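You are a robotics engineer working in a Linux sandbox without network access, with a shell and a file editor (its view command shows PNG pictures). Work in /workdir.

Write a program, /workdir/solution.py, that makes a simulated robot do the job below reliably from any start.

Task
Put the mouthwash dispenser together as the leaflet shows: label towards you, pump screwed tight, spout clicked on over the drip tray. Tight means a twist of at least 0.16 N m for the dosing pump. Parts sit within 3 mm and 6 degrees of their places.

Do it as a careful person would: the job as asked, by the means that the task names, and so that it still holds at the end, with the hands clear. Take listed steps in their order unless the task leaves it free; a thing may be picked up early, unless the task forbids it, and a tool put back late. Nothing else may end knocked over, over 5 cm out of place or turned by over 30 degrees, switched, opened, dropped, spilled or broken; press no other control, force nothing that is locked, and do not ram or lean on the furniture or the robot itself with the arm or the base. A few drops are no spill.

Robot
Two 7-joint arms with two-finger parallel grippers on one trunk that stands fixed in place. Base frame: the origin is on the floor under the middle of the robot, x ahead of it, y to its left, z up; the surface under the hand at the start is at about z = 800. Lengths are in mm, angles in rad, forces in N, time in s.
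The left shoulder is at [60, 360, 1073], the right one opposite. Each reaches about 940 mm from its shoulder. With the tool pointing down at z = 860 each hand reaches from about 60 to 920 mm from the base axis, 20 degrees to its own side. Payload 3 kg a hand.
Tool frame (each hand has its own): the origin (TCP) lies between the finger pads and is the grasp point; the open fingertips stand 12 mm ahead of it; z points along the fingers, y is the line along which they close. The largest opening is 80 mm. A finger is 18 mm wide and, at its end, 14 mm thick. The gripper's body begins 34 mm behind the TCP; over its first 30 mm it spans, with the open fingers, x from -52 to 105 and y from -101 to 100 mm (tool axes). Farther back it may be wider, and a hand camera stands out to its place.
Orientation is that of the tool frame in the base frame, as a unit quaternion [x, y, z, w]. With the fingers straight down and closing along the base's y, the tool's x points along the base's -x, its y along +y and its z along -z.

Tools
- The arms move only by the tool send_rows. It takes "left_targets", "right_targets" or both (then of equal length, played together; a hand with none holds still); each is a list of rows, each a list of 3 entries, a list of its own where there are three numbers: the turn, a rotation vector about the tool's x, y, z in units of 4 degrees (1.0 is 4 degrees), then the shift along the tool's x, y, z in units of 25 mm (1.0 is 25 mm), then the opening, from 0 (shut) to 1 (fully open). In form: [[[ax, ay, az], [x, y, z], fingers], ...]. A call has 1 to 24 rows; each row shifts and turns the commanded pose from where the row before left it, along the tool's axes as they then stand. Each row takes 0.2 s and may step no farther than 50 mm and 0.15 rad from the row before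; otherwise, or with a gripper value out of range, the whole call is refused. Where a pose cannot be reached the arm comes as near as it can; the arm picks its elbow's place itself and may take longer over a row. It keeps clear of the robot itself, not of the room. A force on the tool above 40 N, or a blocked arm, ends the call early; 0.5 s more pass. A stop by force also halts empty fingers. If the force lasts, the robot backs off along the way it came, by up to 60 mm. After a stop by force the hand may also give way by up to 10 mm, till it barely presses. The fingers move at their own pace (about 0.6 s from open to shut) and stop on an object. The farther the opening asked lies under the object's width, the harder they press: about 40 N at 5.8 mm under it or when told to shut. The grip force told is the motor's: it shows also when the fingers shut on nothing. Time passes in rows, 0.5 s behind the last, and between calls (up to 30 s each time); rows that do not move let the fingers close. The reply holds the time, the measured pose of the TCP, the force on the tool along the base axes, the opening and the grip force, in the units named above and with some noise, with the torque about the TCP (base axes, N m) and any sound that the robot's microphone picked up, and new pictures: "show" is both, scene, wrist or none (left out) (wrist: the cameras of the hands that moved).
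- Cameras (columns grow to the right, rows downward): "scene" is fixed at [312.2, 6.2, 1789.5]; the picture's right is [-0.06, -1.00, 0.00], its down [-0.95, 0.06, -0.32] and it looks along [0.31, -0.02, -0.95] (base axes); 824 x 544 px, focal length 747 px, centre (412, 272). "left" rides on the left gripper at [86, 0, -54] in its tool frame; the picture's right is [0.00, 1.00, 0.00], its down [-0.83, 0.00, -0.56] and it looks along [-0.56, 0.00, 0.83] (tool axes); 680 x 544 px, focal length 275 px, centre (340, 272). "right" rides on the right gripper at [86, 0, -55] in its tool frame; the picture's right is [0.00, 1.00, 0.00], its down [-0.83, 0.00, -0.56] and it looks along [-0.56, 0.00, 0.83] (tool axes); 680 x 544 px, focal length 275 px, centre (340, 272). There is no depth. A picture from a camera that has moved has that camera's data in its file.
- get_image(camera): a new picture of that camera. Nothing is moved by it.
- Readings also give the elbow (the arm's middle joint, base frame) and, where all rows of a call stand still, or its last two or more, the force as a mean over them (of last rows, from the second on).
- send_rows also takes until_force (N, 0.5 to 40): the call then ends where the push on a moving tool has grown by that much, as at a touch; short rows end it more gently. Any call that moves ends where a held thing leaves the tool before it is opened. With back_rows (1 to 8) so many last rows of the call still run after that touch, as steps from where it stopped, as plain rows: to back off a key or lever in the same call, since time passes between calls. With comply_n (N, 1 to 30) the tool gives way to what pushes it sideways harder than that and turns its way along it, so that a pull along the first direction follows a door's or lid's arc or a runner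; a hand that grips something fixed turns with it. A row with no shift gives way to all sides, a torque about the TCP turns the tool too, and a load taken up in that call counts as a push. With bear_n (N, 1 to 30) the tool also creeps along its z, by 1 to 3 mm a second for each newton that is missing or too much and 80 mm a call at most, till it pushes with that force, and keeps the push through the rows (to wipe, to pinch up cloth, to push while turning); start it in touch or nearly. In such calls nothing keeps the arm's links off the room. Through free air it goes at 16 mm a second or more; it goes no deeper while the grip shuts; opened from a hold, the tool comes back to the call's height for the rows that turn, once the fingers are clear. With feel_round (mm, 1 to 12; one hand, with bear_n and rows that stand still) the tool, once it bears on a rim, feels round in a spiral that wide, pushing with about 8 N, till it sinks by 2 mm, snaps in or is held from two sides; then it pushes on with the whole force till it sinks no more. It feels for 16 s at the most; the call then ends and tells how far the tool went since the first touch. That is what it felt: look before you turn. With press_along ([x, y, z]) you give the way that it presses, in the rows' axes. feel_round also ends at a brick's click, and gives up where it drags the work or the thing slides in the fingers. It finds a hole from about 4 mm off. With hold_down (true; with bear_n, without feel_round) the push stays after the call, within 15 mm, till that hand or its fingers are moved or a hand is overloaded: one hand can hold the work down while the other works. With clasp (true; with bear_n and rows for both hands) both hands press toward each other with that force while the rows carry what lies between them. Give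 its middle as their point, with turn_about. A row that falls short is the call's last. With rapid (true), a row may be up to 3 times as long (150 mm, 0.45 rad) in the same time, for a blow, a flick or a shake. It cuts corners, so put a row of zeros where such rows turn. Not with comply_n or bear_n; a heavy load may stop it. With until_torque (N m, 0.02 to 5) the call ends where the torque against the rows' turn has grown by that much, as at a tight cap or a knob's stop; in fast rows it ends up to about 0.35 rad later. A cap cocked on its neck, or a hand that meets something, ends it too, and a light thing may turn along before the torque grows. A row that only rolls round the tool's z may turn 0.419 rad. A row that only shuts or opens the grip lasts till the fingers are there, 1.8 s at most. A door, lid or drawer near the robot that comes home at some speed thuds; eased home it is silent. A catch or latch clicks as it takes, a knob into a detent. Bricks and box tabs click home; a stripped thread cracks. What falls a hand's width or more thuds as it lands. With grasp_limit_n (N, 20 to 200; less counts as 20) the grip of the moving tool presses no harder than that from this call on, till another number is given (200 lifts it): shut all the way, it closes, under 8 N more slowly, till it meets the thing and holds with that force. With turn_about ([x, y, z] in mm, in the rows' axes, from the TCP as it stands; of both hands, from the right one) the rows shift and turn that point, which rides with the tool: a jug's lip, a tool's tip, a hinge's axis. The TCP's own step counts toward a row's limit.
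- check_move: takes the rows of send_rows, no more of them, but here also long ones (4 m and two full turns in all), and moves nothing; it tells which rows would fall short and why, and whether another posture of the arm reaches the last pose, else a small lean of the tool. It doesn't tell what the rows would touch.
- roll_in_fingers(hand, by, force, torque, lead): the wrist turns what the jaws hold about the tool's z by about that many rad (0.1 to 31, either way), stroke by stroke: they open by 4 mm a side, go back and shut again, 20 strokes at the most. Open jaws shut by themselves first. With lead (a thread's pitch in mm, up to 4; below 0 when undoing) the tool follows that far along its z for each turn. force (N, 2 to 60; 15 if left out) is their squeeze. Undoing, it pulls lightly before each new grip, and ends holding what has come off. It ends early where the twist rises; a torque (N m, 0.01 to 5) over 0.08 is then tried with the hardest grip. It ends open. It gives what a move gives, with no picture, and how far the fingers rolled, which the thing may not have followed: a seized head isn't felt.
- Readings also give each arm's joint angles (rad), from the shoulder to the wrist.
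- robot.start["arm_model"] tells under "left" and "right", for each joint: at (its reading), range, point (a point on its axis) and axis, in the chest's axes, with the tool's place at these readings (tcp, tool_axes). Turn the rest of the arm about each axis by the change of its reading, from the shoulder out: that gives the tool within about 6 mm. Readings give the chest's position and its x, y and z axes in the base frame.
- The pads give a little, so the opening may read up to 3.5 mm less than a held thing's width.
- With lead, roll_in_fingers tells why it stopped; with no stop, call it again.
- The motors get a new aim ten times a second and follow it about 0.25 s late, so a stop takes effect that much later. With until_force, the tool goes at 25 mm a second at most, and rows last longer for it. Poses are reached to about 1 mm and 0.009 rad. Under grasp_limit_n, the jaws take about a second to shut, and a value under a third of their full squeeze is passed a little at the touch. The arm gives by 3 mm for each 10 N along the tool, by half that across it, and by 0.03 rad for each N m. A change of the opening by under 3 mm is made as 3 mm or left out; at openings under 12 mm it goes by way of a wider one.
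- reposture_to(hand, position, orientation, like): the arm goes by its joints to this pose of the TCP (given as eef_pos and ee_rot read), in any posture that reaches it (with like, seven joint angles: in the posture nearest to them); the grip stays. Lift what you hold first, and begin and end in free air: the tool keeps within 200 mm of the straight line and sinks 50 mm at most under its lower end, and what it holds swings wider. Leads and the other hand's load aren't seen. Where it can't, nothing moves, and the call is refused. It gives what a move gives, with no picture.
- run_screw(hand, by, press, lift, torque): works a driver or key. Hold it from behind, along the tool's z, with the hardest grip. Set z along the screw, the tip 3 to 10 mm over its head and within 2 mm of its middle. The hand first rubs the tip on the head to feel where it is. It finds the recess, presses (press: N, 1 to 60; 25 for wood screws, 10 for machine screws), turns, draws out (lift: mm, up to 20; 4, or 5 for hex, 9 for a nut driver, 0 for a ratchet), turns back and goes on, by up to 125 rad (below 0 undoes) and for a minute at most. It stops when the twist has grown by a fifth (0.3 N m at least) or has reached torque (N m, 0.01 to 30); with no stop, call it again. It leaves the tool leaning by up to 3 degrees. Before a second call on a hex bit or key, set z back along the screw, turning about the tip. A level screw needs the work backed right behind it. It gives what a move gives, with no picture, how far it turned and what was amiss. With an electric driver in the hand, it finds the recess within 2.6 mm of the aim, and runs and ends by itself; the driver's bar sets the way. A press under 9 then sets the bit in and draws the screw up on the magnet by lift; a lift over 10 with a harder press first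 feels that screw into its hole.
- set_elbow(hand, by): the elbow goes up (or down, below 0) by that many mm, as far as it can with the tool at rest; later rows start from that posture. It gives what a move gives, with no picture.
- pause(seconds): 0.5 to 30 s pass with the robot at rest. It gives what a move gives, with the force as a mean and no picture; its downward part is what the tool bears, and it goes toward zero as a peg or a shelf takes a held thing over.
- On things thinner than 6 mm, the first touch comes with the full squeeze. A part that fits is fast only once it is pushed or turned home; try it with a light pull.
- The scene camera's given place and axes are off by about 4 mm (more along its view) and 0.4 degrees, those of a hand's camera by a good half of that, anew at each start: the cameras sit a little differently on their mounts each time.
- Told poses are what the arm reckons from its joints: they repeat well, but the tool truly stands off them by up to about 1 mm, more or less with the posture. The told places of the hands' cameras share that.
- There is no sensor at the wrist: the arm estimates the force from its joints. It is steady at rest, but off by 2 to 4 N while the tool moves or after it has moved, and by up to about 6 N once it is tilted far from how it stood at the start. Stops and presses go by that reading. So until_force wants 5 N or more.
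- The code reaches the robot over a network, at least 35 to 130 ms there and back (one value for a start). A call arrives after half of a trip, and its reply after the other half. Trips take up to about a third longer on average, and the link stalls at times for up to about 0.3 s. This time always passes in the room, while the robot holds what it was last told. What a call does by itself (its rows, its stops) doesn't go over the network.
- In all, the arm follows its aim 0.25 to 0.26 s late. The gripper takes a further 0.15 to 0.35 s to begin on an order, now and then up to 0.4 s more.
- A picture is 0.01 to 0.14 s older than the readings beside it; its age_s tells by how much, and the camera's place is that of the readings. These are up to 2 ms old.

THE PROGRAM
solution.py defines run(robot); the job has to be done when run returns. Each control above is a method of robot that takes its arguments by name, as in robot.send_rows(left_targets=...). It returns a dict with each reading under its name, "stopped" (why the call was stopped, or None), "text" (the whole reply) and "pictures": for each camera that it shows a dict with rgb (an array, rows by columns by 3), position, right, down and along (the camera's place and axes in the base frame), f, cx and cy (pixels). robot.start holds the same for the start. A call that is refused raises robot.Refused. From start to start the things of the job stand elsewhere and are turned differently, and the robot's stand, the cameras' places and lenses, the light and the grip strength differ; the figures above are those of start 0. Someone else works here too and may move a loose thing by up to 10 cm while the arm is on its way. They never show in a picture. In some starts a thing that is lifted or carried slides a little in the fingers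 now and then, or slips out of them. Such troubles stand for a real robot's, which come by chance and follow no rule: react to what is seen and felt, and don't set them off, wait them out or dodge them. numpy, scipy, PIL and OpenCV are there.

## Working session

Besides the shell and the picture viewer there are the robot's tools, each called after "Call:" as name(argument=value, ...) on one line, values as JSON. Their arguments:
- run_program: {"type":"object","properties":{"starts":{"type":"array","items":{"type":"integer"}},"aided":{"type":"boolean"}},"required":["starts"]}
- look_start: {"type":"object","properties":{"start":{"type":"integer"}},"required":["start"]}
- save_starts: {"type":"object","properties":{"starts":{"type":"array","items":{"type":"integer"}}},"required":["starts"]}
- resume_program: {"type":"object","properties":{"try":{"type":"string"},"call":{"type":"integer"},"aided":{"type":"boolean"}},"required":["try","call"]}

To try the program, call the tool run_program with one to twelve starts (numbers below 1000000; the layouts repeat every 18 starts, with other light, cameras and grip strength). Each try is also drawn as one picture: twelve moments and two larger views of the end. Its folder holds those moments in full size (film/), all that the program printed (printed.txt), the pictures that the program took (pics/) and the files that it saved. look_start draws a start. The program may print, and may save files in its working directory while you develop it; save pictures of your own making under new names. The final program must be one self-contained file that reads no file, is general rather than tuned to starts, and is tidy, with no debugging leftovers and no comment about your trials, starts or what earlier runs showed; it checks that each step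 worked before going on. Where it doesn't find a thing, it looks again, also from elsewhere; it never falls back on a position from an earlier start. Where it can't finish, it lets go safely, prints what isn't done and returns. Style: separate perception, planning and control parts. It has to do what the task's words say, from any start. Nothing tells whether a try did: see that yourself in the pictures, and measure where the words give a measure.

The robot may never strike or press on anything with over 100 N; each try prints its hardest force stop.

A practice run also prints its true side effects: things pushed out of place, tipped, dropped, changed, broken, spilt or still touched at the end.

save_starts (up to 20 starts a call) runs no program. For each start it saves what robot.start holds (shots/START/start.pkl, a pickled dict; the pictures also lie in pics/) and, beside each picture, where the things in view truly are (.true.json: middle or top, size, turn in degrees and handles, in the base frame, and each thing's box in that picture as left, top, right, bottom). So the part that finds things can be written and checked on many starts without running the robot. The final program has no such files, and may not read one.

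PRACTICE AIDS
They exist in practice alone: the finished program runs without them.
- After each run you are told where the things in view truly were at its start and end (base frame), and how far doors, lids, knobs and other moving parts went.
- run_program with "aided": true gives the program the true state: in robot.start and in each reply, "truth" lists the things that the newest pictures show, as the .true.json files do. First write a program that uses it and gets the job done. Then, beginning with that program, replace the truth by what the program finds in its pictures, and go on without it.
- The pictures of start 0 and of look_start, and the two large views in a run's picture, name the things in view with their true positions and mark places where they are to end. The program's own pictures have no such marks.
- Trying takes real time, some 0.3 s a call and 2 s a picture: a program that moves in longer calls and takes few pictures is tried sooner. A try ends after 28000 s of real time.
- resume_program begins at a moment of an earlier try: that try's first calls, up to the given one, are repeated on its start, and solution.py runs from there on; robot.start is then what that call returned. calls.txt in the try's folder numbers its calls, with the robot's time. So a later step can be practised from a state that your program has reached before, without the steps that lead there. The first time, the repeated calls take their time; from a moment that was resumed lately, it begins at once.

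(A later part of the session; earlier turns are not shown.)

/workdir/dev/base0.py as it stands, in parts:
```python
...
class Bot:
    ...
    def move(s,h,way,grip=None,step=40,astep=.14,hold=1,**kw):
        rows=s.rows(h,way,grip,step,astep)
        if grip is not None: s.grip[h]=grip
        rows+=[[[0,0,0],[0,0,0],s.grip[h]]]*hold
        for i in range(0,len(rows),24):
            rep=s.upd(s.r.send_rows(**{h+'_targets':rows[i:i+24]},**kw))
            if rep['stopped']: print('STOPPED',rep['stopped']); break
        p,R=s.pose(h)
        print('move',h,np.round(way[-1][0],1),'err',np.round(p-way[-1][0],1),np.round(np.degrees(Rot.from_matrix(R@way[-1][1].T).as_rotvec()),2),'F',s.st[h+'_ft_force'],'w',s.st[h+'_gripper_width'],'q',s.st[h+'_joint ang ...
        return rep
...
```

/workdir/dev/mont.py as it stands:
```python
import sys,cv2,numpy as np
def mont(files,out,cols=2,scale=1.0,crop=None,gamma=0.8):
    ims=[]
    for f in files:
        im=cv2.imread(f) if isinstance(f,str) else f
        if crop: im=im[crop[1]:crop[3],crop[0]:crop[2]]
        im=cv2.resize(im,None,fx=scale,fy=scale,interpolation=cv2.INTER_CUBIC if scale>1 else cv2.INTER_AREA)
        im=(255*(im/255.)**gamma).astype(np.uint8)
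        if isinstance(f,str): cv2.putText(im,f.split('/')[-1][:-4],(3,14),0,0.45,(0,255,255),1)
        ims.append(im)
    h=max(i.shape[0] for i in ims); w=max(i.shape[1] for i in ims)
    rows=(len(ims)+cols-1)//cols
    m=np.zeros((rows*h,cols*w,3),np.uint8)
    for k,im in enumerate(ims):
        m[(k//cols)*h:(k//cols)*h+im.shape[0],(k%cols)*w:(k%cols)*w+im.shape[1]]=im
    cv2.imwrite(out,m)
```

View /workdir/v/a.png

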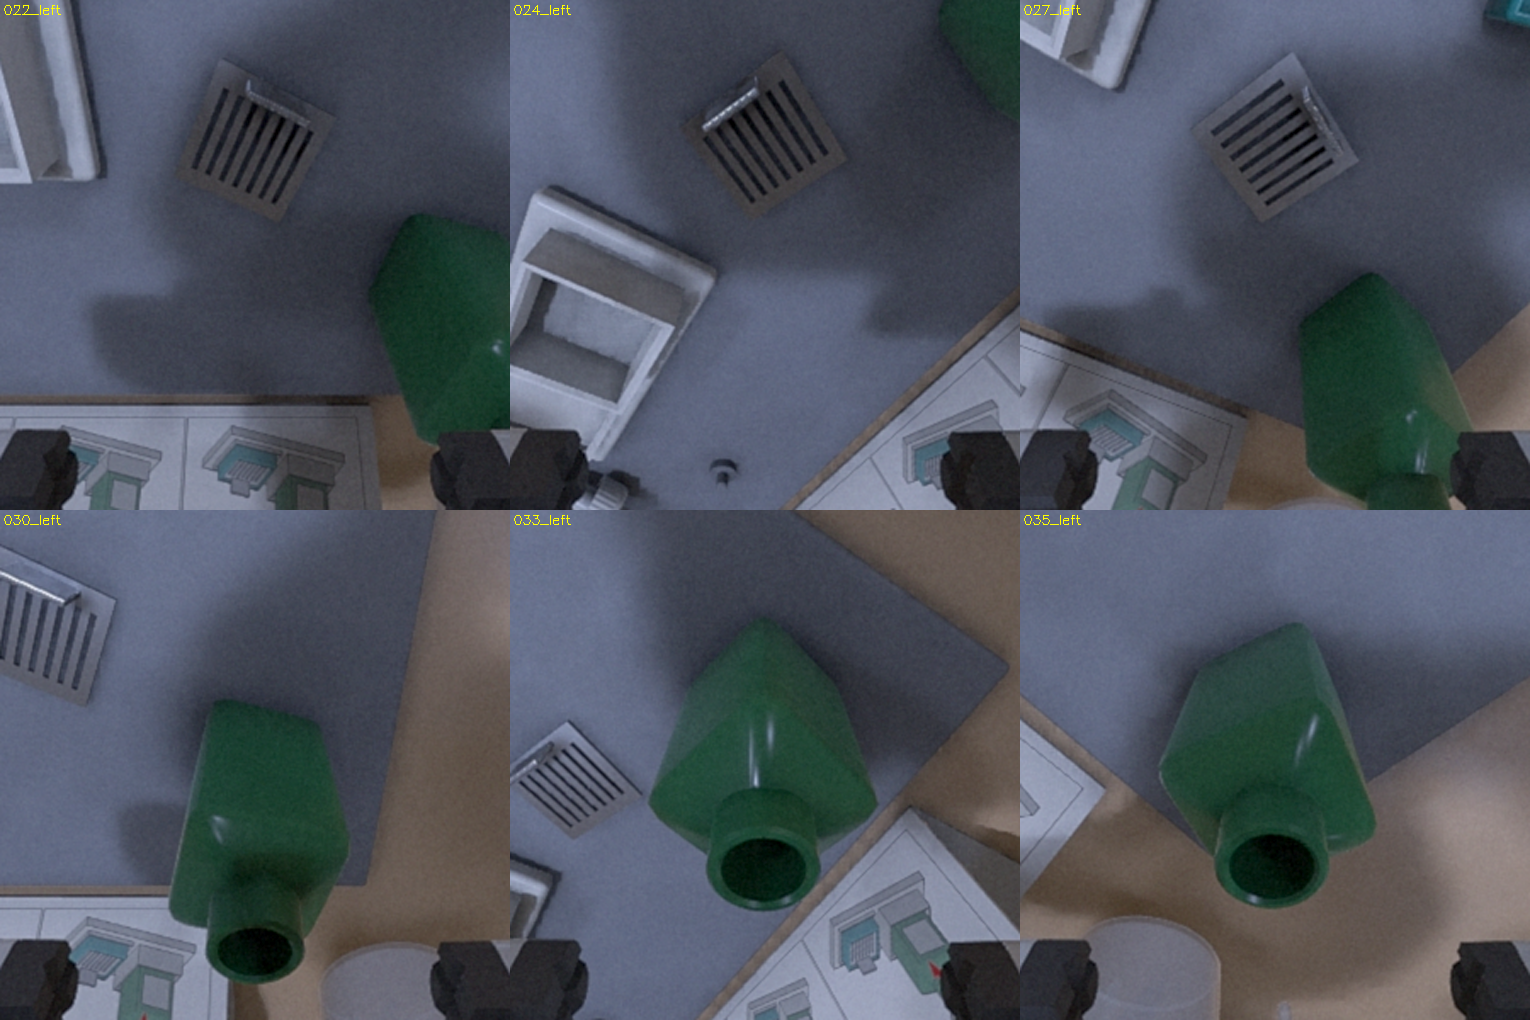

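View /workdir/v/b.png

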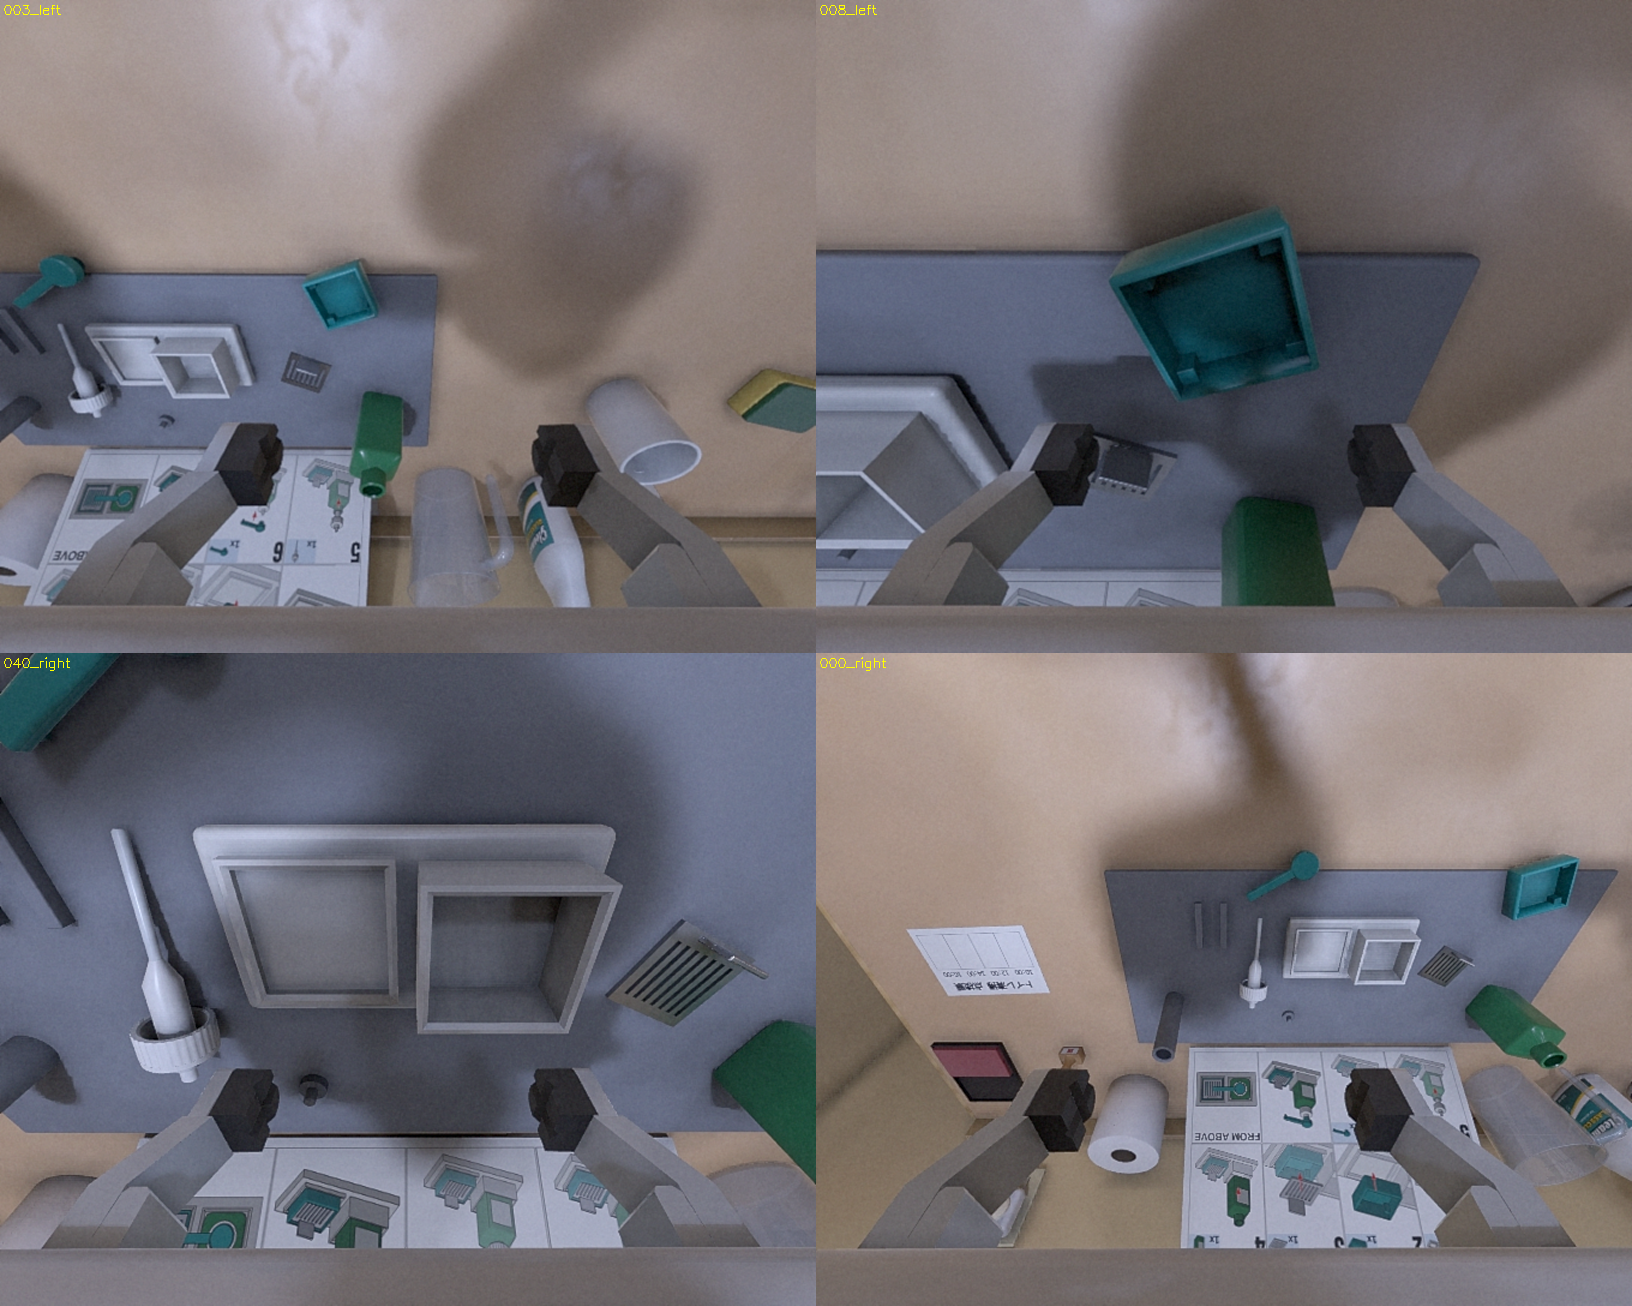

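```bash
cd /workdir; cat > dev/camoff.py <<'E'
import pickle,numpy as np,cv2
from scipy.spatial.transform import Rotation as Rot
import sys; sys.path.insert(0,'dev')
from mont import *
ims=[]
for s in range(0,36,3):
    d=pickle.load(open(f'shots/{s}/start.pkl','rb'))
    for h in ('left','right'):
        p=d['pictures'][h]; R=Rot.from_quat(d[h+'_ee_rot']).as_matrix(); t=np.array(d[h+'_eef_pos'])
        C=np.array([p['right'],p['down'],p['along']]).T
        Cn=np.array([[0,1,0],[-.8269,0,-.5623],[-.5623,0,.8269]]).T
        print(s,h,np.round(R.T@(p['position']-t),1),np.round(np.degrees(Rot.from_matrix(R.T@C@Cn.T).as_rotvec()),2),p['f'],p['cx'],p['cy'],p['rgb'].shape)
        if h=='left': ims.append(p['rgb'][330:544,20:660,::-1].copy())
for im in ims:
    cv2.line(im,(0,25),(640,25),(0,255,0),1); cv2.line(im,(215,0),(215,200),(0,255,0),1);cv2.line(im,(425,0),(425,200),(0,255,0),1)
mont(ims,'v/a.png',2,1.2)
d=pickle.load(open(f'shots/15/start.pkl','rb'))
mont([d['pictures']['right']['rgb'][330:544,30:290,::-1].copy(),d['pictures']['left']['rgb'][330:544,390:650,::-1].copy()],'v/b.png',2,3,gamma=.6)
E
python3 dev/camoff.py
```

```text
0 left [ 85.9   0.7 -54. ] [ 0.03 -0.01  0.03] 275.2 340.0 272.0 (544, 680, 3)
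0 right [ 84.6  -0.8 -54.9] [0.03 0.02 0.  ] 275.2 340.0 272.0 (544, 680, 3)
3 left [ 85.2  -0.6 -54.2] [-0.04  0.02  0.03] 275.2 340.0 272.0 (544, 680, 3)
3 right [ 86.9   0.9 -55. ] [-0.    0.04  0.08] 275.2 340.0 272.0 (544, 680, 3)
6 left [ 84.5   0.  -54.3] [ 0.05  0.01 -0.02] 275.2 340.0 272.0 (544, 680, 3)
6 right [ 86.9  -0.3 -54.9] [0.05 0.02 0.02] 275.2 340.0 272.0 (544, 680, 3)
9 left [ 86.3  -0.4 -54.3] [-0.05  0.02 -0.02] 275.2 340.0 272.0 (544, 680, 3)
9 right [ 84.5   0.7 -54.8] [-0.01 -0.05 -0.06] 275.2 340.0 272.0 (544, 680, 3)
12 left [ 84.8   0.1 -54.4] [-0.14 -0.04 -0.01] 275.2 340.0 272.0 (544, 680, 3)
12 right [ 86.9  -0.9 -54.8] [-0.12  0.05  0.  ] 275.2 340.0 272.0 (544, 680, 3)
15 left [ 86.3  -0.7 -54.3] [-0.01  0.01 -0.02] 275.2 340.0 272.0 (544, 680, 3)
15 right [ 85.1   1.4 -54.7] [ 0.02 -0.02 -0.  ] 275.2 340.0 272.0 (544, 680, 3)
18 left [ 84.9  -0.4 -54.1] [-0.05  0.1   0.07] 275.2 340.0 272.0 (544, 680, 3)
18 right [ 87.    0.7 -54.7] [-0.07  0.11  0.13] 275.2 340.0 272.0 (544, 680, 3)
21 left [ 85.8   0.9 -54.3] [-0.05 -0.    0.06] 275.2 340.0 272.0 (544, 680, 3)
21 right [ 84.8  -1.  -54.8] [ 0.   -0.03  0.09] 275.2 340.0 272.0 (544, 680, 3)
24 left [ 85.9   0.9 -54. ] [-0.03  0.05 -0.03] 275.2 340.0 272.0 (544, 680, 3)
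24 right [ 84.3  -1.5 -54.9] [ 0.04  0.07 -0.11] 275.2 340.0 272.0 (544, 680, 3)
27 left [ 85.1  -0.6 -53.9] [ 0.04 -0.08  0.07] 275.2 340.0 272.0 (544, 680, 3)
27 right [ 86.9   0.8 -54.7] [ 0.04  0.   -0.05] 275.2 340.0 272.0 (544, 680, 3)
30 left [ 85.6  -1.  -53.9] [ 0.   -0.07  0.03] 275.2 340.0 272.0 (544, 680, 3)
30 right [ 86.6   1.8 -54.5] [ 0.09 -0.01  0.06] 275.2 340.0 272.0 (544, 680, 3)
33 left [ 85.1   0.4 -54.2] [-0.04 -0.01 -0.03] 275.2 340.0 272.0 (544, 680, 3)
33 right [ 86.5  -1.1 -54.8] [-0.05  0.03  0.02] 275.2 340.0 272.0 (544, 680, 3)
```

View /workdir/v/a.png

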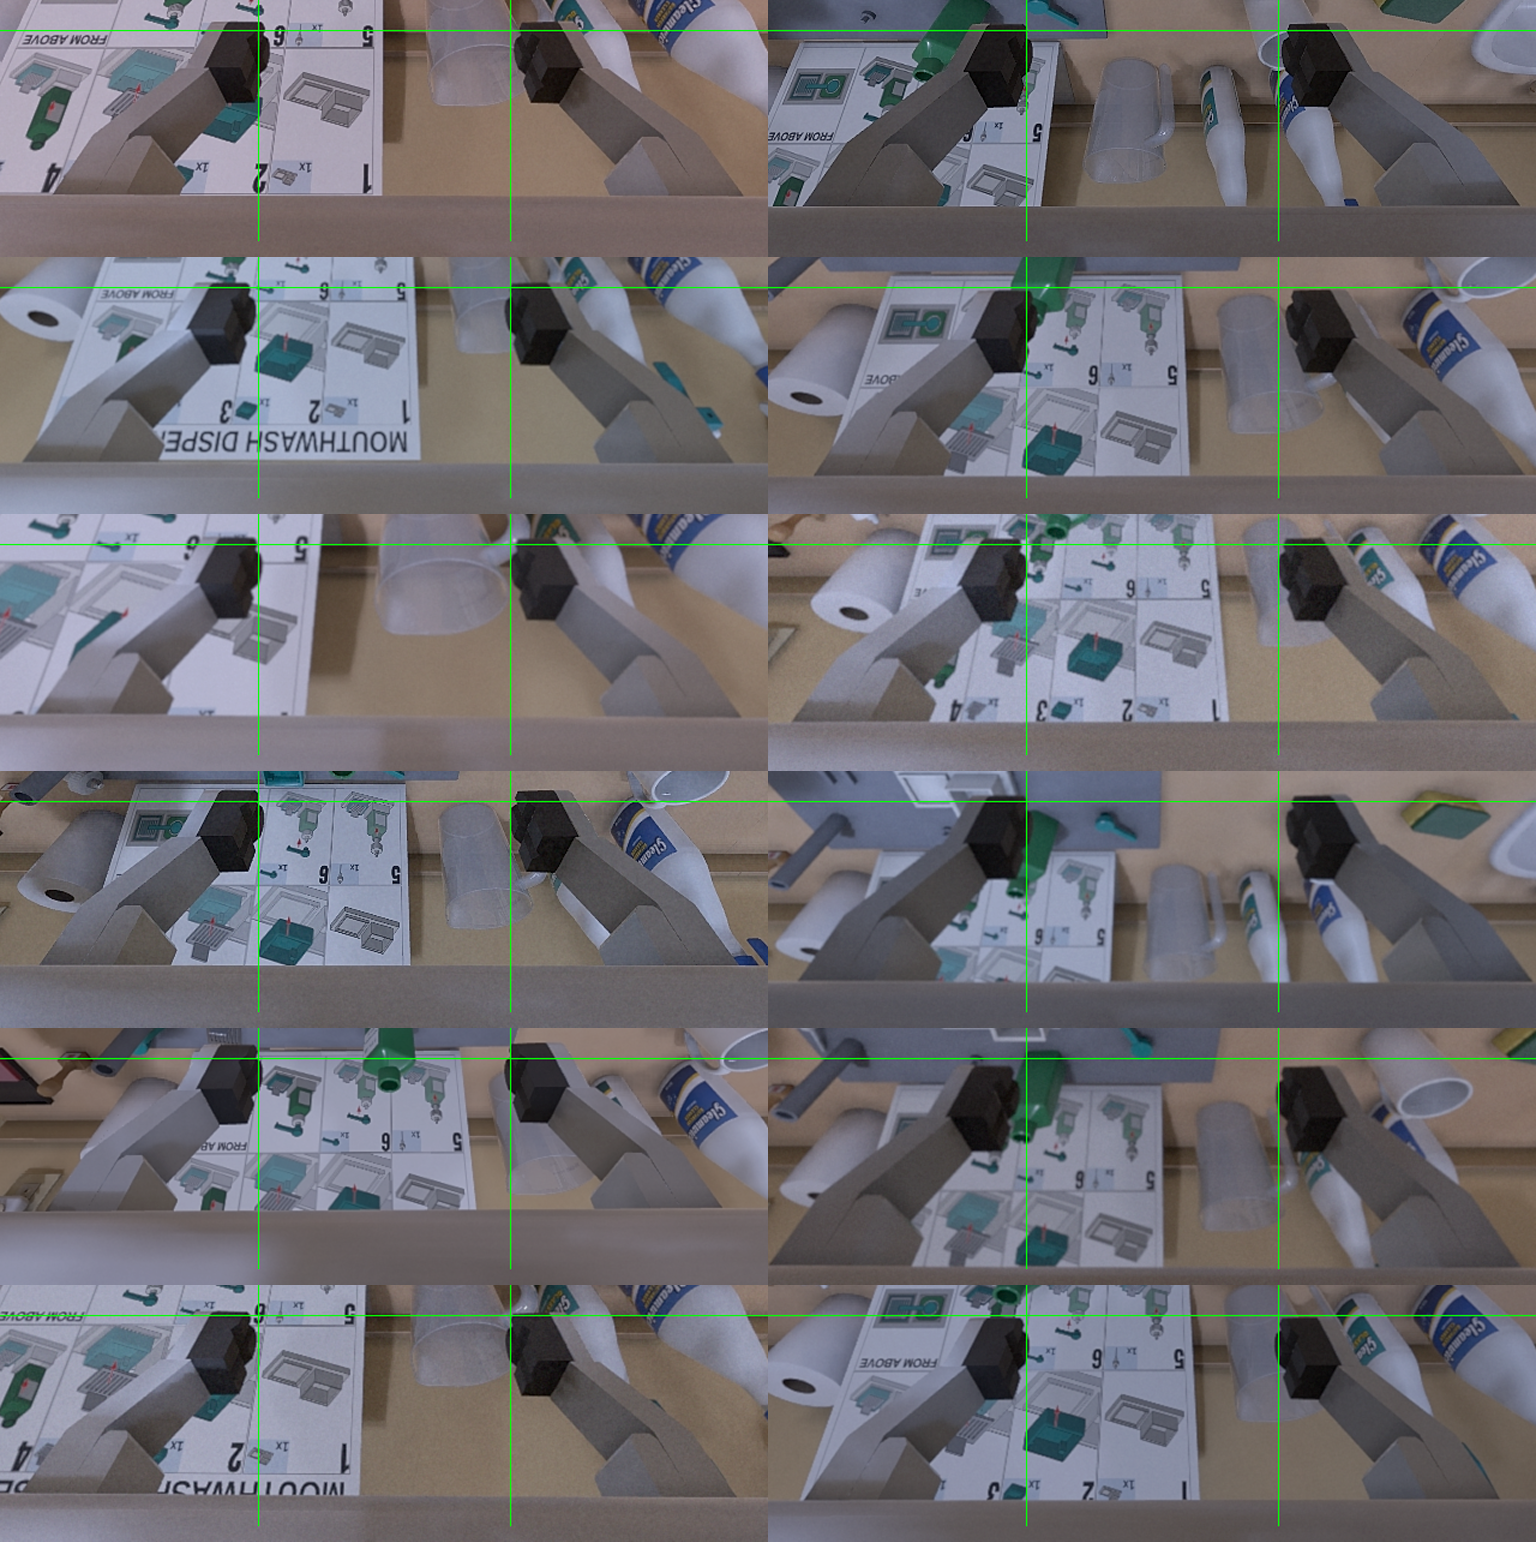

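View /workdir/v/b.png

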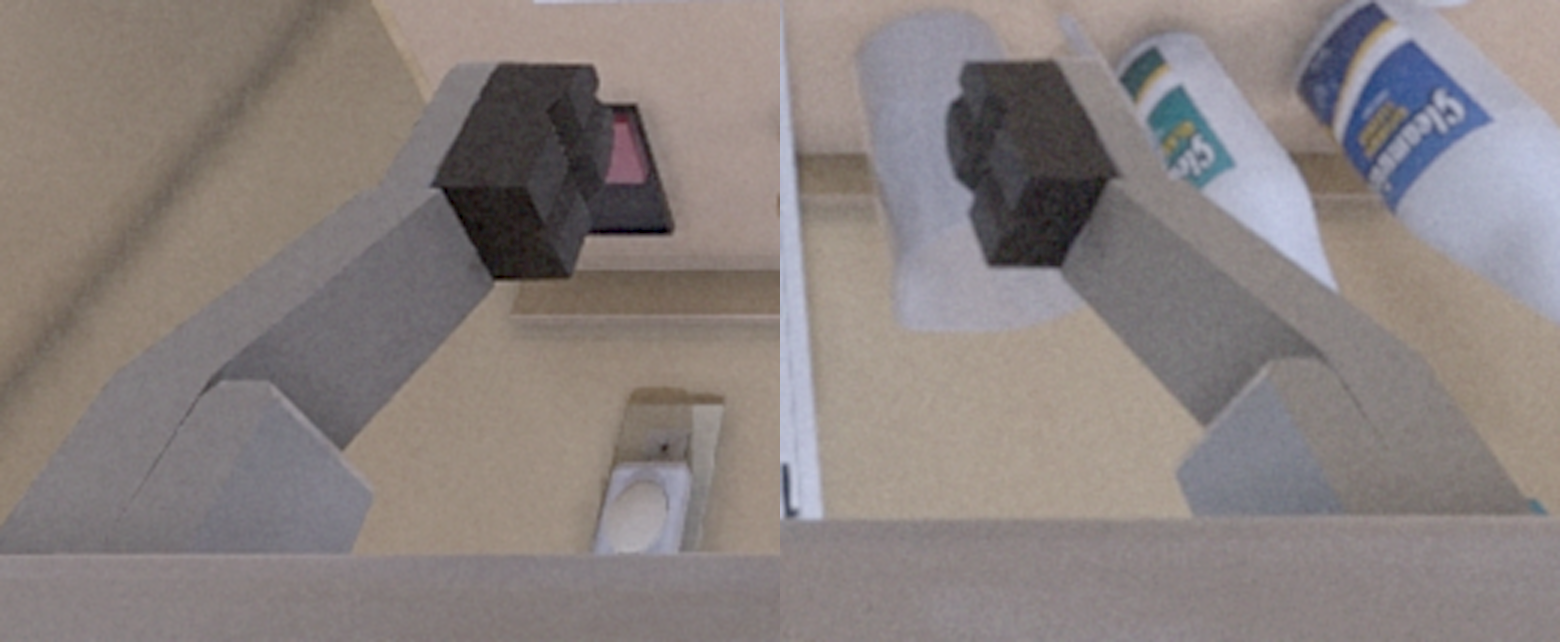

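```bash
cd /workdir; python3 - <<'E'
import pickle,numpy as np
from scipy.spatial.transform import Rotation as Rot
L=pickle.load(open('runs/003_start5/log.pkl','rb'))
for e in L:
    h=e['cam']
    if h=='scene': continue
    d=e['st'];p=e['pic']
    R=Rot.from_quat(d[h+'_ee_rot']).as_matrix(); t=np.array(d[h+'_eef_pos'])
    C=np.array([p['right'],p['down'],p['along']]).T
    Cn=np.array([[0,1,0],[-.8269,0,-.5623],[-.5623,0,.8269]]).T
    o=R.T@(p['position']-t)
    print(h,e['tag'],np.round(o,1),np.round(R@(o-[85.6,0,-54.5]),1),np.round(np.degrees(Rot.from_matrix(R.T@C@Cn.T).as_rotvec()),2),d[h+'_ee_rot'],p['age_s'])
E
```

```text
right  [ 85.5  -1.8 -55. ] [ 0.1 -1.8  0.5] [ 0.02 -0.03  0.03] [0.0, 1.0, 0.0, 0.0] 0.03
left  [ 85.    0.9 -54.3] [ 0.6  0.9 -0.2] [0.02 0.03 0.01] [0.0, 1.0, 0.0, 0.0] 0.034
left  [ 85.1   1.1 -54.3] [ 0.5  1.1 -0.2] [0.02 0.03 0.03] [0.0, 1.0, 0.0, 0.0] 0.047
left tray [ 85.3   1.  -54.1] [ 0.3  1.  -0.4] [-0.    0.03  0.02] [0.0, 1.0, 0.0, 0.0] 0.032
left tray [ 86.5   0.8 -53.9] [ 0.1  1.2 -0.6] [-0.03 -0.04  0.  ] [0.423, 0.906, 0.002, 0.0] 0.053
left tray [ 86.6   0.5 -54.4] [ 0.6  0.9 -0.1] [-0.03 -0.06  0.02] [0.765, 0.644, -0.002, 0.0] 0.05
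left tray [ 84.6   0.6 -54. ] [ 0.4  1.1 -0.5] [ 0.12 -0.01  0.05] [-0.341, 0.94, 0.0, 0.001] 0.045
left tray [ 85.5   0.9 -53.7] [ 0.1  0.9 -0.8] [-0.03 -0.05  0.04] [0.0, 1.0, -0.001, 0.002] 0.052
left grate [ 85.2   1.  -54. ] [ 0.4  1.  -0.5] [-0.   -0.05  0.01] [0.0, 1.0, 0.002, -0.002] 0.049
left grate [ 86.4   0.9 -54. ] [ 0.4  1.1 -0.5] [0.01 0.   0.09] [0.5, 0.866, -0.002, 0.001] 0.048
left grate [ 84.6   0.9 -54.1] [ 0.5  1.3 -0.4] [-0.03  0.02  0.09] [-0.258, 0.966, -0.002, 0.0] 0.049
left bottle [ 85.1   1.  -54. ] [ 0.5  1.  -0.5] [ 0.06 -0.03  0.  ] [0.001, 1.0, 0.001, 0.0] 0.022
left bottle [ 86.2   0.7 -54.1] [ 0.3  0.9 -0.4] [-0.02  0.02 -0.01] [0.498, 0.867, 0.001, 0.003] 0.044
left bottle [ 84.5   0.6 -54.2] [ 0.2  1.2 -0.3] [-0.02  0.    0.12] [-0.423, 0.906, -0.001, -0.004] 0.046
right stand [ 85.7  -1.8 -54.8] [-0.1 -1.8  0.3] [ 0.02 -0.    0.02] [0.0, 1.0, 0.0, 0.0] 0.022
right stand [ 86.9  -0.9 -54.7] [ 0.2 -1.6  0.2] [-0.05 -0.03  0.04] [-0.5, 0.866, -0.001, -0.001] 0.044
right stand [ 87.3   0.6 -54.8] [ 0.  -1.8  0.3] [-0.04 -0.    0.01] [0.819, -0.574, -0.002, -0.003] 0.041
right stand [ 84.7  -1.4 -54.9] [ 0.1 -1.7  0.4] [ 0.01 -0.04  0.13] [0.256, 0.967, 0.0, 0.0] 0.046
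right stand [ 85.7  -1.8 -54.6] [-0.1 -1.8  0.2] [-0.06 -0.06  0.1 ] [0.004, 1.0, -0.003, -0.002] 0.042
right spout [ 85.3  -2.  -55.1] [ 0.3 -2.   0.6] [0.04 0.09 0.08] [-0.001, 1.0, 0.0, 0.004] 0.029
right spout [ 87.1  -0.9 -55. ] [ 0.1 -1.8  0.5] [-0.    0.05  0.03] [-0.502, 0.865, 0.0, 0.0] 0.017
right spout [ 87.3   0.4 -54.8] [ 0.5 -1.7  0.2] [-0.06  0.   -0.06] [0.865, -0.501, -0.003, 0.0] 0.049
right spout [ 84.7  -1.4 -55. ] [ 0.1 -1.7  0.5] [ 0.02 -0.02  0.02] [0.259, 0.966, 0.002, 0.0] 0.044
right pump [ 85.5  -1.9 -54.7] [ 0.1 -1.9  0.2] [-0.    0.01  0.05] [0.0, 1.0, -0.001, -0.002] 0.018
right pump [ 87.3  -0.8 -54.8] [ 0.2 -1.9  0.3] [0.06 0.   0.  ] [-0.573, 0.82, -0.001, 0.0] 0.017
right pump [ 87.7   0.5 -54.8] [ 0.2 -2.1  0.3] [ 0.    0.01 -0.  ] [0.821, -0.571, -0.001, -0.002] 0.037
right pump [ 87.5   0.  -54.9] [-0.  -1.9  0.4] [ 0.03 -0.04  0.04] [-0.707, 0.707, 0.002, -0.001] 0.032
```

```bash
cd /workdir; mkdir -p src; cat > src/a_geometry.py <<'E'
"""Assembles the mouthwash dispenser: tray, grate, bottle, pump and spout, in the leaflet's order.

Lengths are in mm, angles in rad, poses are 4x4 matrices in the base frame unless named otherwise.
"""
import itertools
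from dataclasses import dataclass, field

import cv2
import numpy as np
from scipy.spatial.transform import Rotation

# ======================================================================================
# Geometry
# ======================================================================================

X, Y, Z = np.eye(3)
DEG = np.pi / 180


def unit(v):
    v = np.asarray(v, float)
    return v / np.maximum(np.linalg.norm(v, axis=-1, keepdims=True), 1e-12)


def turn(vector):
    return cv2.Rodrigues(np.asarray(vector, float))[0]


def turn_vector(rot):
    return Rotation.from_matrix(rot).as_rotvec()


def turn_between(a, b):
    """The smallest rotation that takes direction a to direction b."""
    axis = np.cross(a, b)
    if np.linalg.norm(axis) < 1e-9:
        axis = np.cross(a, X if abs(a[0]) < 0.9 else Y)
    return turn(unit(axis) * angle_between(a, b))


def angle_between(a, b):
    return np.arccos(np.clip(np.dot(unit(a), unit(b)), -1, 1))


def wrap(angle, period=2 * np.pi):
    return (angle + period / 2) % period - period / 2


def pose(position=(0, 0, 0), rot=None):
    out = np.eye(4)
    out[:3, 3] = position
    if rot is not None:
        out[:3, :3] = rot
    return out


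def upright(position, yaw=0.0):
    return pose(position, turn(Z * yaw))


def inverse(T):
    return pose(-T[:3, :3].T @ T[:3, 3], T[:3, :3].T)


def carry(T, points):
    return np.asarray(points, float) @ T[:3, :3].T + T[:3, 3]


def shifted(T, by):
    return pose(T[:3, 3] + by, T[:3, :3])


def nudged(T, step, pivot=(0, 0, 0)):
    """T shifted by step[:3] and turned by step[3:] about its own point `pivot`."""
    centre = carry(T, pivot)
    rot = turn(step[3:6])
    return pose(centre + step[:3] + rot @ (T[:3, 3] - centre), rot @ T[:3, :3])


def blend(A, B, share):
    rot = A[:3, :3] @ turn(share * turn_vector(A[:3, :3].T @ B[:3, :3]))
    return pose(A[:3, 3] + share * (B[:3, 3] - A[:3, 3]), rot)


def apart(A, B):
    """Distance and angle between two poses."""
    cosine = (np.trace(A[:3, :3].T @ B[:3, :3]) - 1) / 2
    return np.linalg.norm(A[:3, 3] - B[:3, 3]), np.arccos(np.clip(cosine, -1, 1))


def yaw_of(T):
    return np.arctan2(T[1, 0] - T[0, 1], T[0, 0] + T[1, 1])


def tilt_of(T):
    return angle_between(T[:3, 2], Z)


def ring(half_x, half_y, z, radius=0.0, centre=(0, 0), steps=0):
    """A level rectangle, anticlockwise, each corner rounded in `steps` facets."""
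    points = []
    for k, (sx, sy) in enumerate(((1, 1), (-1, 1), (-1, -1), (1, -1))):
        for a in (k + np.linspace(0, 1, steps + 1)) * np.pi / 2:
            points.append((centre[0] + sx * (half_x - radius) + radius * np.cos(a),
                           centre[1] + sy * (half_y - radius) + radius * np.sin(a), z))
    return np.array(points)


def block(low, high):
    half, centre = np.subtract(high, low) / 2, np.add(high, low) / 2
    return np.array([ring(half[0], half[1], z, centre=centre) for z in (low[2], high[2])])


def lathe(profile, centre=(0, 0), facets=24):
    a = np.arange(facets) * 2 * np.pi / facets
    return np.array([np.c_[centre[0] + r * np.cos(a), centre[1] + r * np.sin(a), np.full(facets, z)]
                     for r, z in profile])


class Shape:
    """A surface made of stacks of rings: its triangles, and points along edges that may show."""

    def __init__(self, stacks, lines=(), pitch=2.0):
        triangles, edges = [], []
        for rings in stacks:
            lids = [np.broadcast_to(r.mean(0), r.shape)[None] for r in (rings[0], rings[-1])]
            rings = np.concatenate([lids[0], rings, lids[1]])
            after = np.roll(rings, -1, 1)
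            a, b, c, d = rings[:-1], after[:-1], after[1:], rings[1:]
            normal = unit(np.cross(c - a, d - b))
            triangles += [np.stack(t, 2).reshape(-1, 3, 3) for t in ((a, b, c), (a, c, d))]
            edges.append(np.stack([a[1:], b[1:], normal[:-1], normal[1:]], 2).reshape(-1, 4, 3))
            edges.append(np.stack([a, d, np.roll(normal, 1, 1), normal], 2).reshape(-1, 4, 3))
        triangles, edges = np.concatenate(triangles), np.concatenate(edges)
        area = np.cross(triangles[:, 1] - triangles[:, 0], triangles[:, 2] - triangles[:, 0])
        self.triangles = triangles[np.linalg.norm(area, axis=1) > 1e-3]
        bend = np.sum(edges[:, 2] * edges[:, 3], 1)
        whole = np.linalg.norm(edges[:, 2:], axis=2).min(1) > 0.5
        keep = whole & (bend < 0.9999) & (np.linalg.norm(edges[:, 1] - edges[:, 0], axis=1) > 0.05)
        drawn = np.array([(p, q, n, n) for p, q, n in lines], float).reshape(-1, 4, 3)
        edges = np.concatenate([edges[keep], drawn])
        crease = np.r_[bend[keep] < np.cos(40 * DEG), np.ones(len(drawn), bool)]
        length = np.linalg.norm(edges[:, 1] - edges[:, 0], axis=1)
        count = np.maximum(1, np.round(length / pitch)).astype(int)
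        edge = np.repeat(np.arange(len(edges)), count)
        share = (np.arange(len(edge)) - (np.cumsum(count) - count)[edge] + 0.5) / count[edge]
        self.points = edges[edge, 0] + share[:, None] * (edges[edge, 1] - edges[edge, 0])
        self.tangents = unit(edges[edge, 1] - edges[edge, 0])
        self.normals = edges[edge, 2:]
        self.crease = crease[edge]
        self.lengths = (length / count)[edge]
        self.corners = np.unique(self.triangles.reshape(-1, 3).round(3), axis=0)
        self.middle = (self.corners.min(0) + self.corners.max(0)) / 2
        self.radius = np.linalg.norm(self.corners - self.middle, axis=1).max()

    def hides(self, eye, points, slack=0.4):
        """Which of the points lie behind this shape as seen from the eye (all in its frame)."""
        rays = points - eye
        reach = np.linalg.norm(rays, axis=1)
        off_axis = np.linalg.norm(np.cross(rays, self.middle - eye), axis=1) / reach
        near = np.flatnonzero(off_axis < self.radius)
        corners = self.triangles - eye
        spans = np.cross(corners[:, [1, 2, 0]], corners[:, [2, 0, 1]])
        volume = np.sum(spans[:, 0] * corners[:, 0], 1)
        facing = volume < -1e-6
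        spans = (spans[facing] / volume[facing, None, None]).astype(np.float32)
        a, b, c = (spans[:, k] @ rays[near].T.astype(np.float32) for k in range(3))
        inside = (np.minimum(np.minimum(a, b), c) > -1e-6) & (a + b + c > 1 + slack / reach[near])
        hidden = np.zeros(len(points), bool)
        hidden[near] = inside.any(0)
        return hidden

    def showing(self, eye):
        """Indices of the edge points that are outline or crease from the eye, and not hidden."""
        facing = np.einsum("nkj,nj->nk", self.normals, eye - self.points) > 0
        index = np.flatnonzero((facing[:, 0] != facing[:, 1]) | (self.crease & facing.any(1)))
        return index[~self.hides(eye, self.points[index])]
E
cat > dev/meas.py <<'E'
import sys,pickle; sys.path.insert(0,'/workdir/dev')
exec(open('/workdir/src/a_geometry.py').read())
from mont import mont
MOUNT=pose((85.6,0,-54.5),np.array([[0,1,0],unit([-.8269,0,-.5623]),unit([-.5623,0,.8269])]).T)
class V:
    def __init__(s,e):
        p=e['pic']; s.rgb=p['rgb']; s.f=p['f']; s.c=np.array([p['cx'],p['cy']])-0.5; s.cam=e['cam']; s.tag=e['tag']
        C=np.array([p['right'],p['down'],p['along']]).T
        u,_,vt=np.linalg.svd(C); C=u@vt
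        if s.cam=='scene': s.tool=pose(p['position'],C); s.mount=np.eye(4)
        else: s.tool=pose(e['st'][s.cam+'_eef_pos'],C@MOUNT[:3,:3].T); s.mount=MOUNT; s.w=e['st'][s.cam+'_gripper_width']
        l=np.log(cv2.GaussianBlur(s.rgb.astype(np.float32),(0,0),0.7)+20)
        s.feat=np.dstack([l.mean(2),(l[...,0]-l[...,1])*.9,(l[...,2]-l[...,1])*.9])
    def T(s,cal=np.zeros(6)): return s.tool@nudged(s.mount,cal)
    def px(s,P): return P[:,:2]/P[:,2:]*s.f+s.c
    def edges(s,uv,n,L,sig):
        t=np.c_[-n[:,1],n[:,0]]; ss=np.arange(-L-1,L+1.01,.5)
        pr=0
        for k in (-1.5,0,1.5):
            m=(uv[:,None]+k*t[:,None]+ss[None,:,None]*n[:,None]).astype(np.float32)
            pr=pr+cv2.remap(s.feat,m[...,0],m[...,1],cv2.INTER_CUBIC,borderMode=cv2.BORDER_REPLICATE)/3
        g=np.linalg.norm(pr[:,2:]-pr[:,:-2],axis=2); ss=ss[1:-1]
        a,b,c=g[:,:-2],g[:,1:-1],g[:,2:]; ss=ss[1:-1]
        pk=(b>=a)&(b>c)
        st=b**2/(b**2+.025**2)
        sc=np.where(pk,st*np.sqrt(b)*np.exp(-ss**2/(2*sig**2)),0)
        j=sc.argmax(1); i=np.arange(len(j))
        a,b,c=a[i,j],b[i,j],c[i,j]
        off=ss[j]+.5*np.clip(.5*(a-c)/np.minimum(a-2*b+c,-1e-9),-.5,.5)
        return off,np.where(sc[i,j]>0,st[i,j],0)
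def load(path): return [V(e) for e in pickle.load(open(path,'rb'))]
def fingermask(v,uv):
    if v.cam=='scene': return np.ones(len(uv),bool)
    h=v.w/2*2.55
    return (uv[:,1]<485)&~((uv[:,1]>345)&(abs(uv[:,0]-340)>h-8)&(abs(uv[:,0]-340)<h+65+1.3*(uv[:,1]-345)))
def fit(items,x,sig,sched=(8,6,4,3,2,1.5,1,1,1)):
    """x: dict name->value; items: list of (view, fn(x)->(shape,T_model_to_cam)); sig: prior dict"""
    x=dict(x); x0=dict(x); keys=[k for k in sig]
    for s in sched:
        Js,rs,ws=[],[],[]
        xs=[dict(x,**{k:x[k]+1e-3*min(sig[k],1)}) for k in keys]
        for v,fn in items:
            sh,T=fn(x,v); eye=inverse(T)[:3,3]; idx=sh.showing(eye)
            P=carry(T,sh.points[idx]); uv=v.px(P)
            ok=(P[:,2]>20)&(uv>3).all(1)&(uv<np.array(v.rgb.shape[1::-1])-4).all(1)&fingermask(v,uv)
            idx,P,uv=idx[ok],P[ok],uv[ok]
            if len(idx)<5: continue
            d=v.px(P+.1*sh.tangents[idx]@T[:3,:3].T)-uv; ln=np.linalg.norm(d,axis=1)*10*sh.lengths[idx]; d=unit(d); n=np.c_[-d[:,1],d[:,0]]
            off,st=v.edges(uv,n,np.ceil(2*s+1),s)
            J=np.zeros((len(idx),len(keys)))
            for a,(k,xk) in enumerate(zip(keys,xs)):
                sh2,T2=fn(xk,v)
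                if sh2 is sh and np.array_equal(T,T2): continue
                if len(sh2.points)!=len(sh.points): continue
                J[:,a]=np.sum((v.px(carry(T2,sh2.points[idx]))-uv)*n,1)/(1e-3*min(sig[k],1))
            Js.append(J); rs.append(off); ws.append(st*np.minimum(ln,4)/4)
        J,r,w=np.vstack(Js),np.concatenate(rs),np.concatenate(ws)
        Pi=np.diag([1/sig[k]**2 for k in keys]); e=np.array([x0[k]-x[k] for k in keys]); dx=np.zeros(len(keys))
        for _ in range(5):
            ww=w/(1+((r-J@dx)/(.5*s))**2)**2*.3
            H=J.T@(J*ww[:,None])+Pi
            dx=np.linalg.solve(H,J.T@(ww*r)+Pi@e)
        for k,dd in zip(keys,dx): x[k]+=dd
    sd=np.sqrt(np.diag(np.linalg.inv(H)))
    print('inl',np.sum(w*(abs(r)<1))/np.sum(w),'med',np.median(abs(r[w>.3])))
    print(' '.join(f'{k}={x[k]*(1/DEG if k[-2]=="r" and k[-1] in "xyz" else 1):.2f}({d*(1/DEG if k[-2]=="r" and k[-1] in "xyz" else 1):.2f})' for k,d in zip(keys,sd)))
    return x
def draw(v,pairs,scale=3,pad=15,box=None):
    pts=[]
    for sh,T in pairs:
        idx=sh.showing(inverse(T)[:3,3]); P=carry(T,sh.points[idx]); pts.append(v.px(P[P[:,2]>5]))
    uv=np.vstack(pts); H,W=v.rgb.shape[:2]
    lo=np.clip(uv.min(0)-pad,0,(W-20,H-20)).astype(int); hi=np.clip(uv.max(0)+pad,lo+10,(W,H)).astype(int)
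    if box: lo,hi=np.array(box[:2]),np.array(box[2:])
    if scale>50: scale=scale/max(hi-lo)
    im=cv2.resize(v.rgb[lo[1]:hi[1],lo[0]:hi[0],::-1],None,fx=scale,fy=scale,interpolation=cv2.INTER_CUBIC)
    im=(255*(im/255.)**.7).astype(np.uint8).copy()
    for q in (uv-lo+.5)*scale-.5:
        if abs(q).max()<5000: cv2.circle(im,(int(q[0]*16),int(q[1]*16)),14,(0,0,255),-1,cv2.LINE_AA,4)
    return im
S6=('x','y','z','rx','ry','rz')
def vec(x,n): return np.array([x.get(n+'_'+k,0.) for k in S6])
def six(n,val,sg,x,sig):
    for k,a,b in zip(S6,val,sg):
        x[n+'_'+k]=a
        if b: sig[n+'_'+k]=b
def P6(x,n): a=vec(x,n); return pose(a[:3],turn(X*a[3])@turn(Y*a[4])@turn(Z*a[5]))
def cached(f,keys):
    C={}
    def g(x):
        k=tuple(x[a] for a in keys)
        if k not in C:
            if len(C)>200: C.clear()
            C[k]=f(*k)
        return C[k]
    return g
E
cat > dev/m_stand.py <<'E'
from meas import *
Vs=load('runs/003_start5/log.pkl')
def socket(cy,out,top_in,inn,z0,z1,ch):
    return np.array([ring(h,h,z,centre=(0,cy)) for h,z in ((out,z0-.01),(out,z1),(top_in,z1),(inn,z1-ch),(inn,z0+.01))])
def stand(hb,by,bo,bt,bi,bz,bc,ty,to,tt,ti,tz,tc,fr):
    base=np.array([ring(42-fr*(1-np.cos(a)),78-fr*(1-np.cos(a)),z+fr*np.sin(a),fr*np.cos(a)+.01,steps=3) for z,aa in ((fr,(-1.57,-1.05,-.52,0)),(hb-fr,(0,.52,1.05,1.57))) for a in aa])
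    return Shape([base,socket(by,bo,bt,bi,hb,bz,bc),socket(ty,to,tt,ti,hb,tz,tc)])
d=dict(hb=12,by=36,bo=31,bt=29,bi=27,bz=42,bc=3,ty=-36,to=33,tt=31,ti=29,tz=17,tc=3,fr=3)
mk=cached(stand,list(d))
x=dict(d); sig={}
six('s',(650,-60,809,0,0,0),(3,3,.01,0,0,.01),x,sig)
six('right',[0]*6,(3,3,3,.006,.006,.006),x,sig)
fn=lambda x,v:(mk(x),inverse(v.T(vec(x,v.cam)))@P6(x,'s'))
use=[v for v in Vs if v.cam=='right' and v.tag in('stand','pump')]
x=fit([(v,fn) for v in use],x,sig)
sig.update({k:2 for k in d if k!='fr'})
x=fit([(v,fn) for v in use],x,sig,(3,2,2,1.5,1.5,1,1,1))
pickle.dump(x,open('dev/x_stand.pkl','wb'))
mont([draw(v,[fn(x,v)],800) for v in use[:3]+use[-1:]],'v/a.png',2,gamma=1)
E
cd /workdir; time PYTHONPATH=dev python3 dev/m_stand.py
```

```text
Traceback (most recent call last):
  File "/workdir/dev/m_stand.py", line 1, in <module>
    from meas import *
  File "/workdir/dev/meas.py", line 2, in <module>
    exec(open('/workdir/src/a_geometry.py').read())
    ~~~~^^^^^^^^^^^^^^^^^^^^^^^^^^^^^^^^^^^^^^^^^^^
  File "<string>", line 8, in <module>
ModuleNotFoundError: No module named 'cv2'

real	0m0.080s
user	0m0.048s
sys	0m0.020s
```

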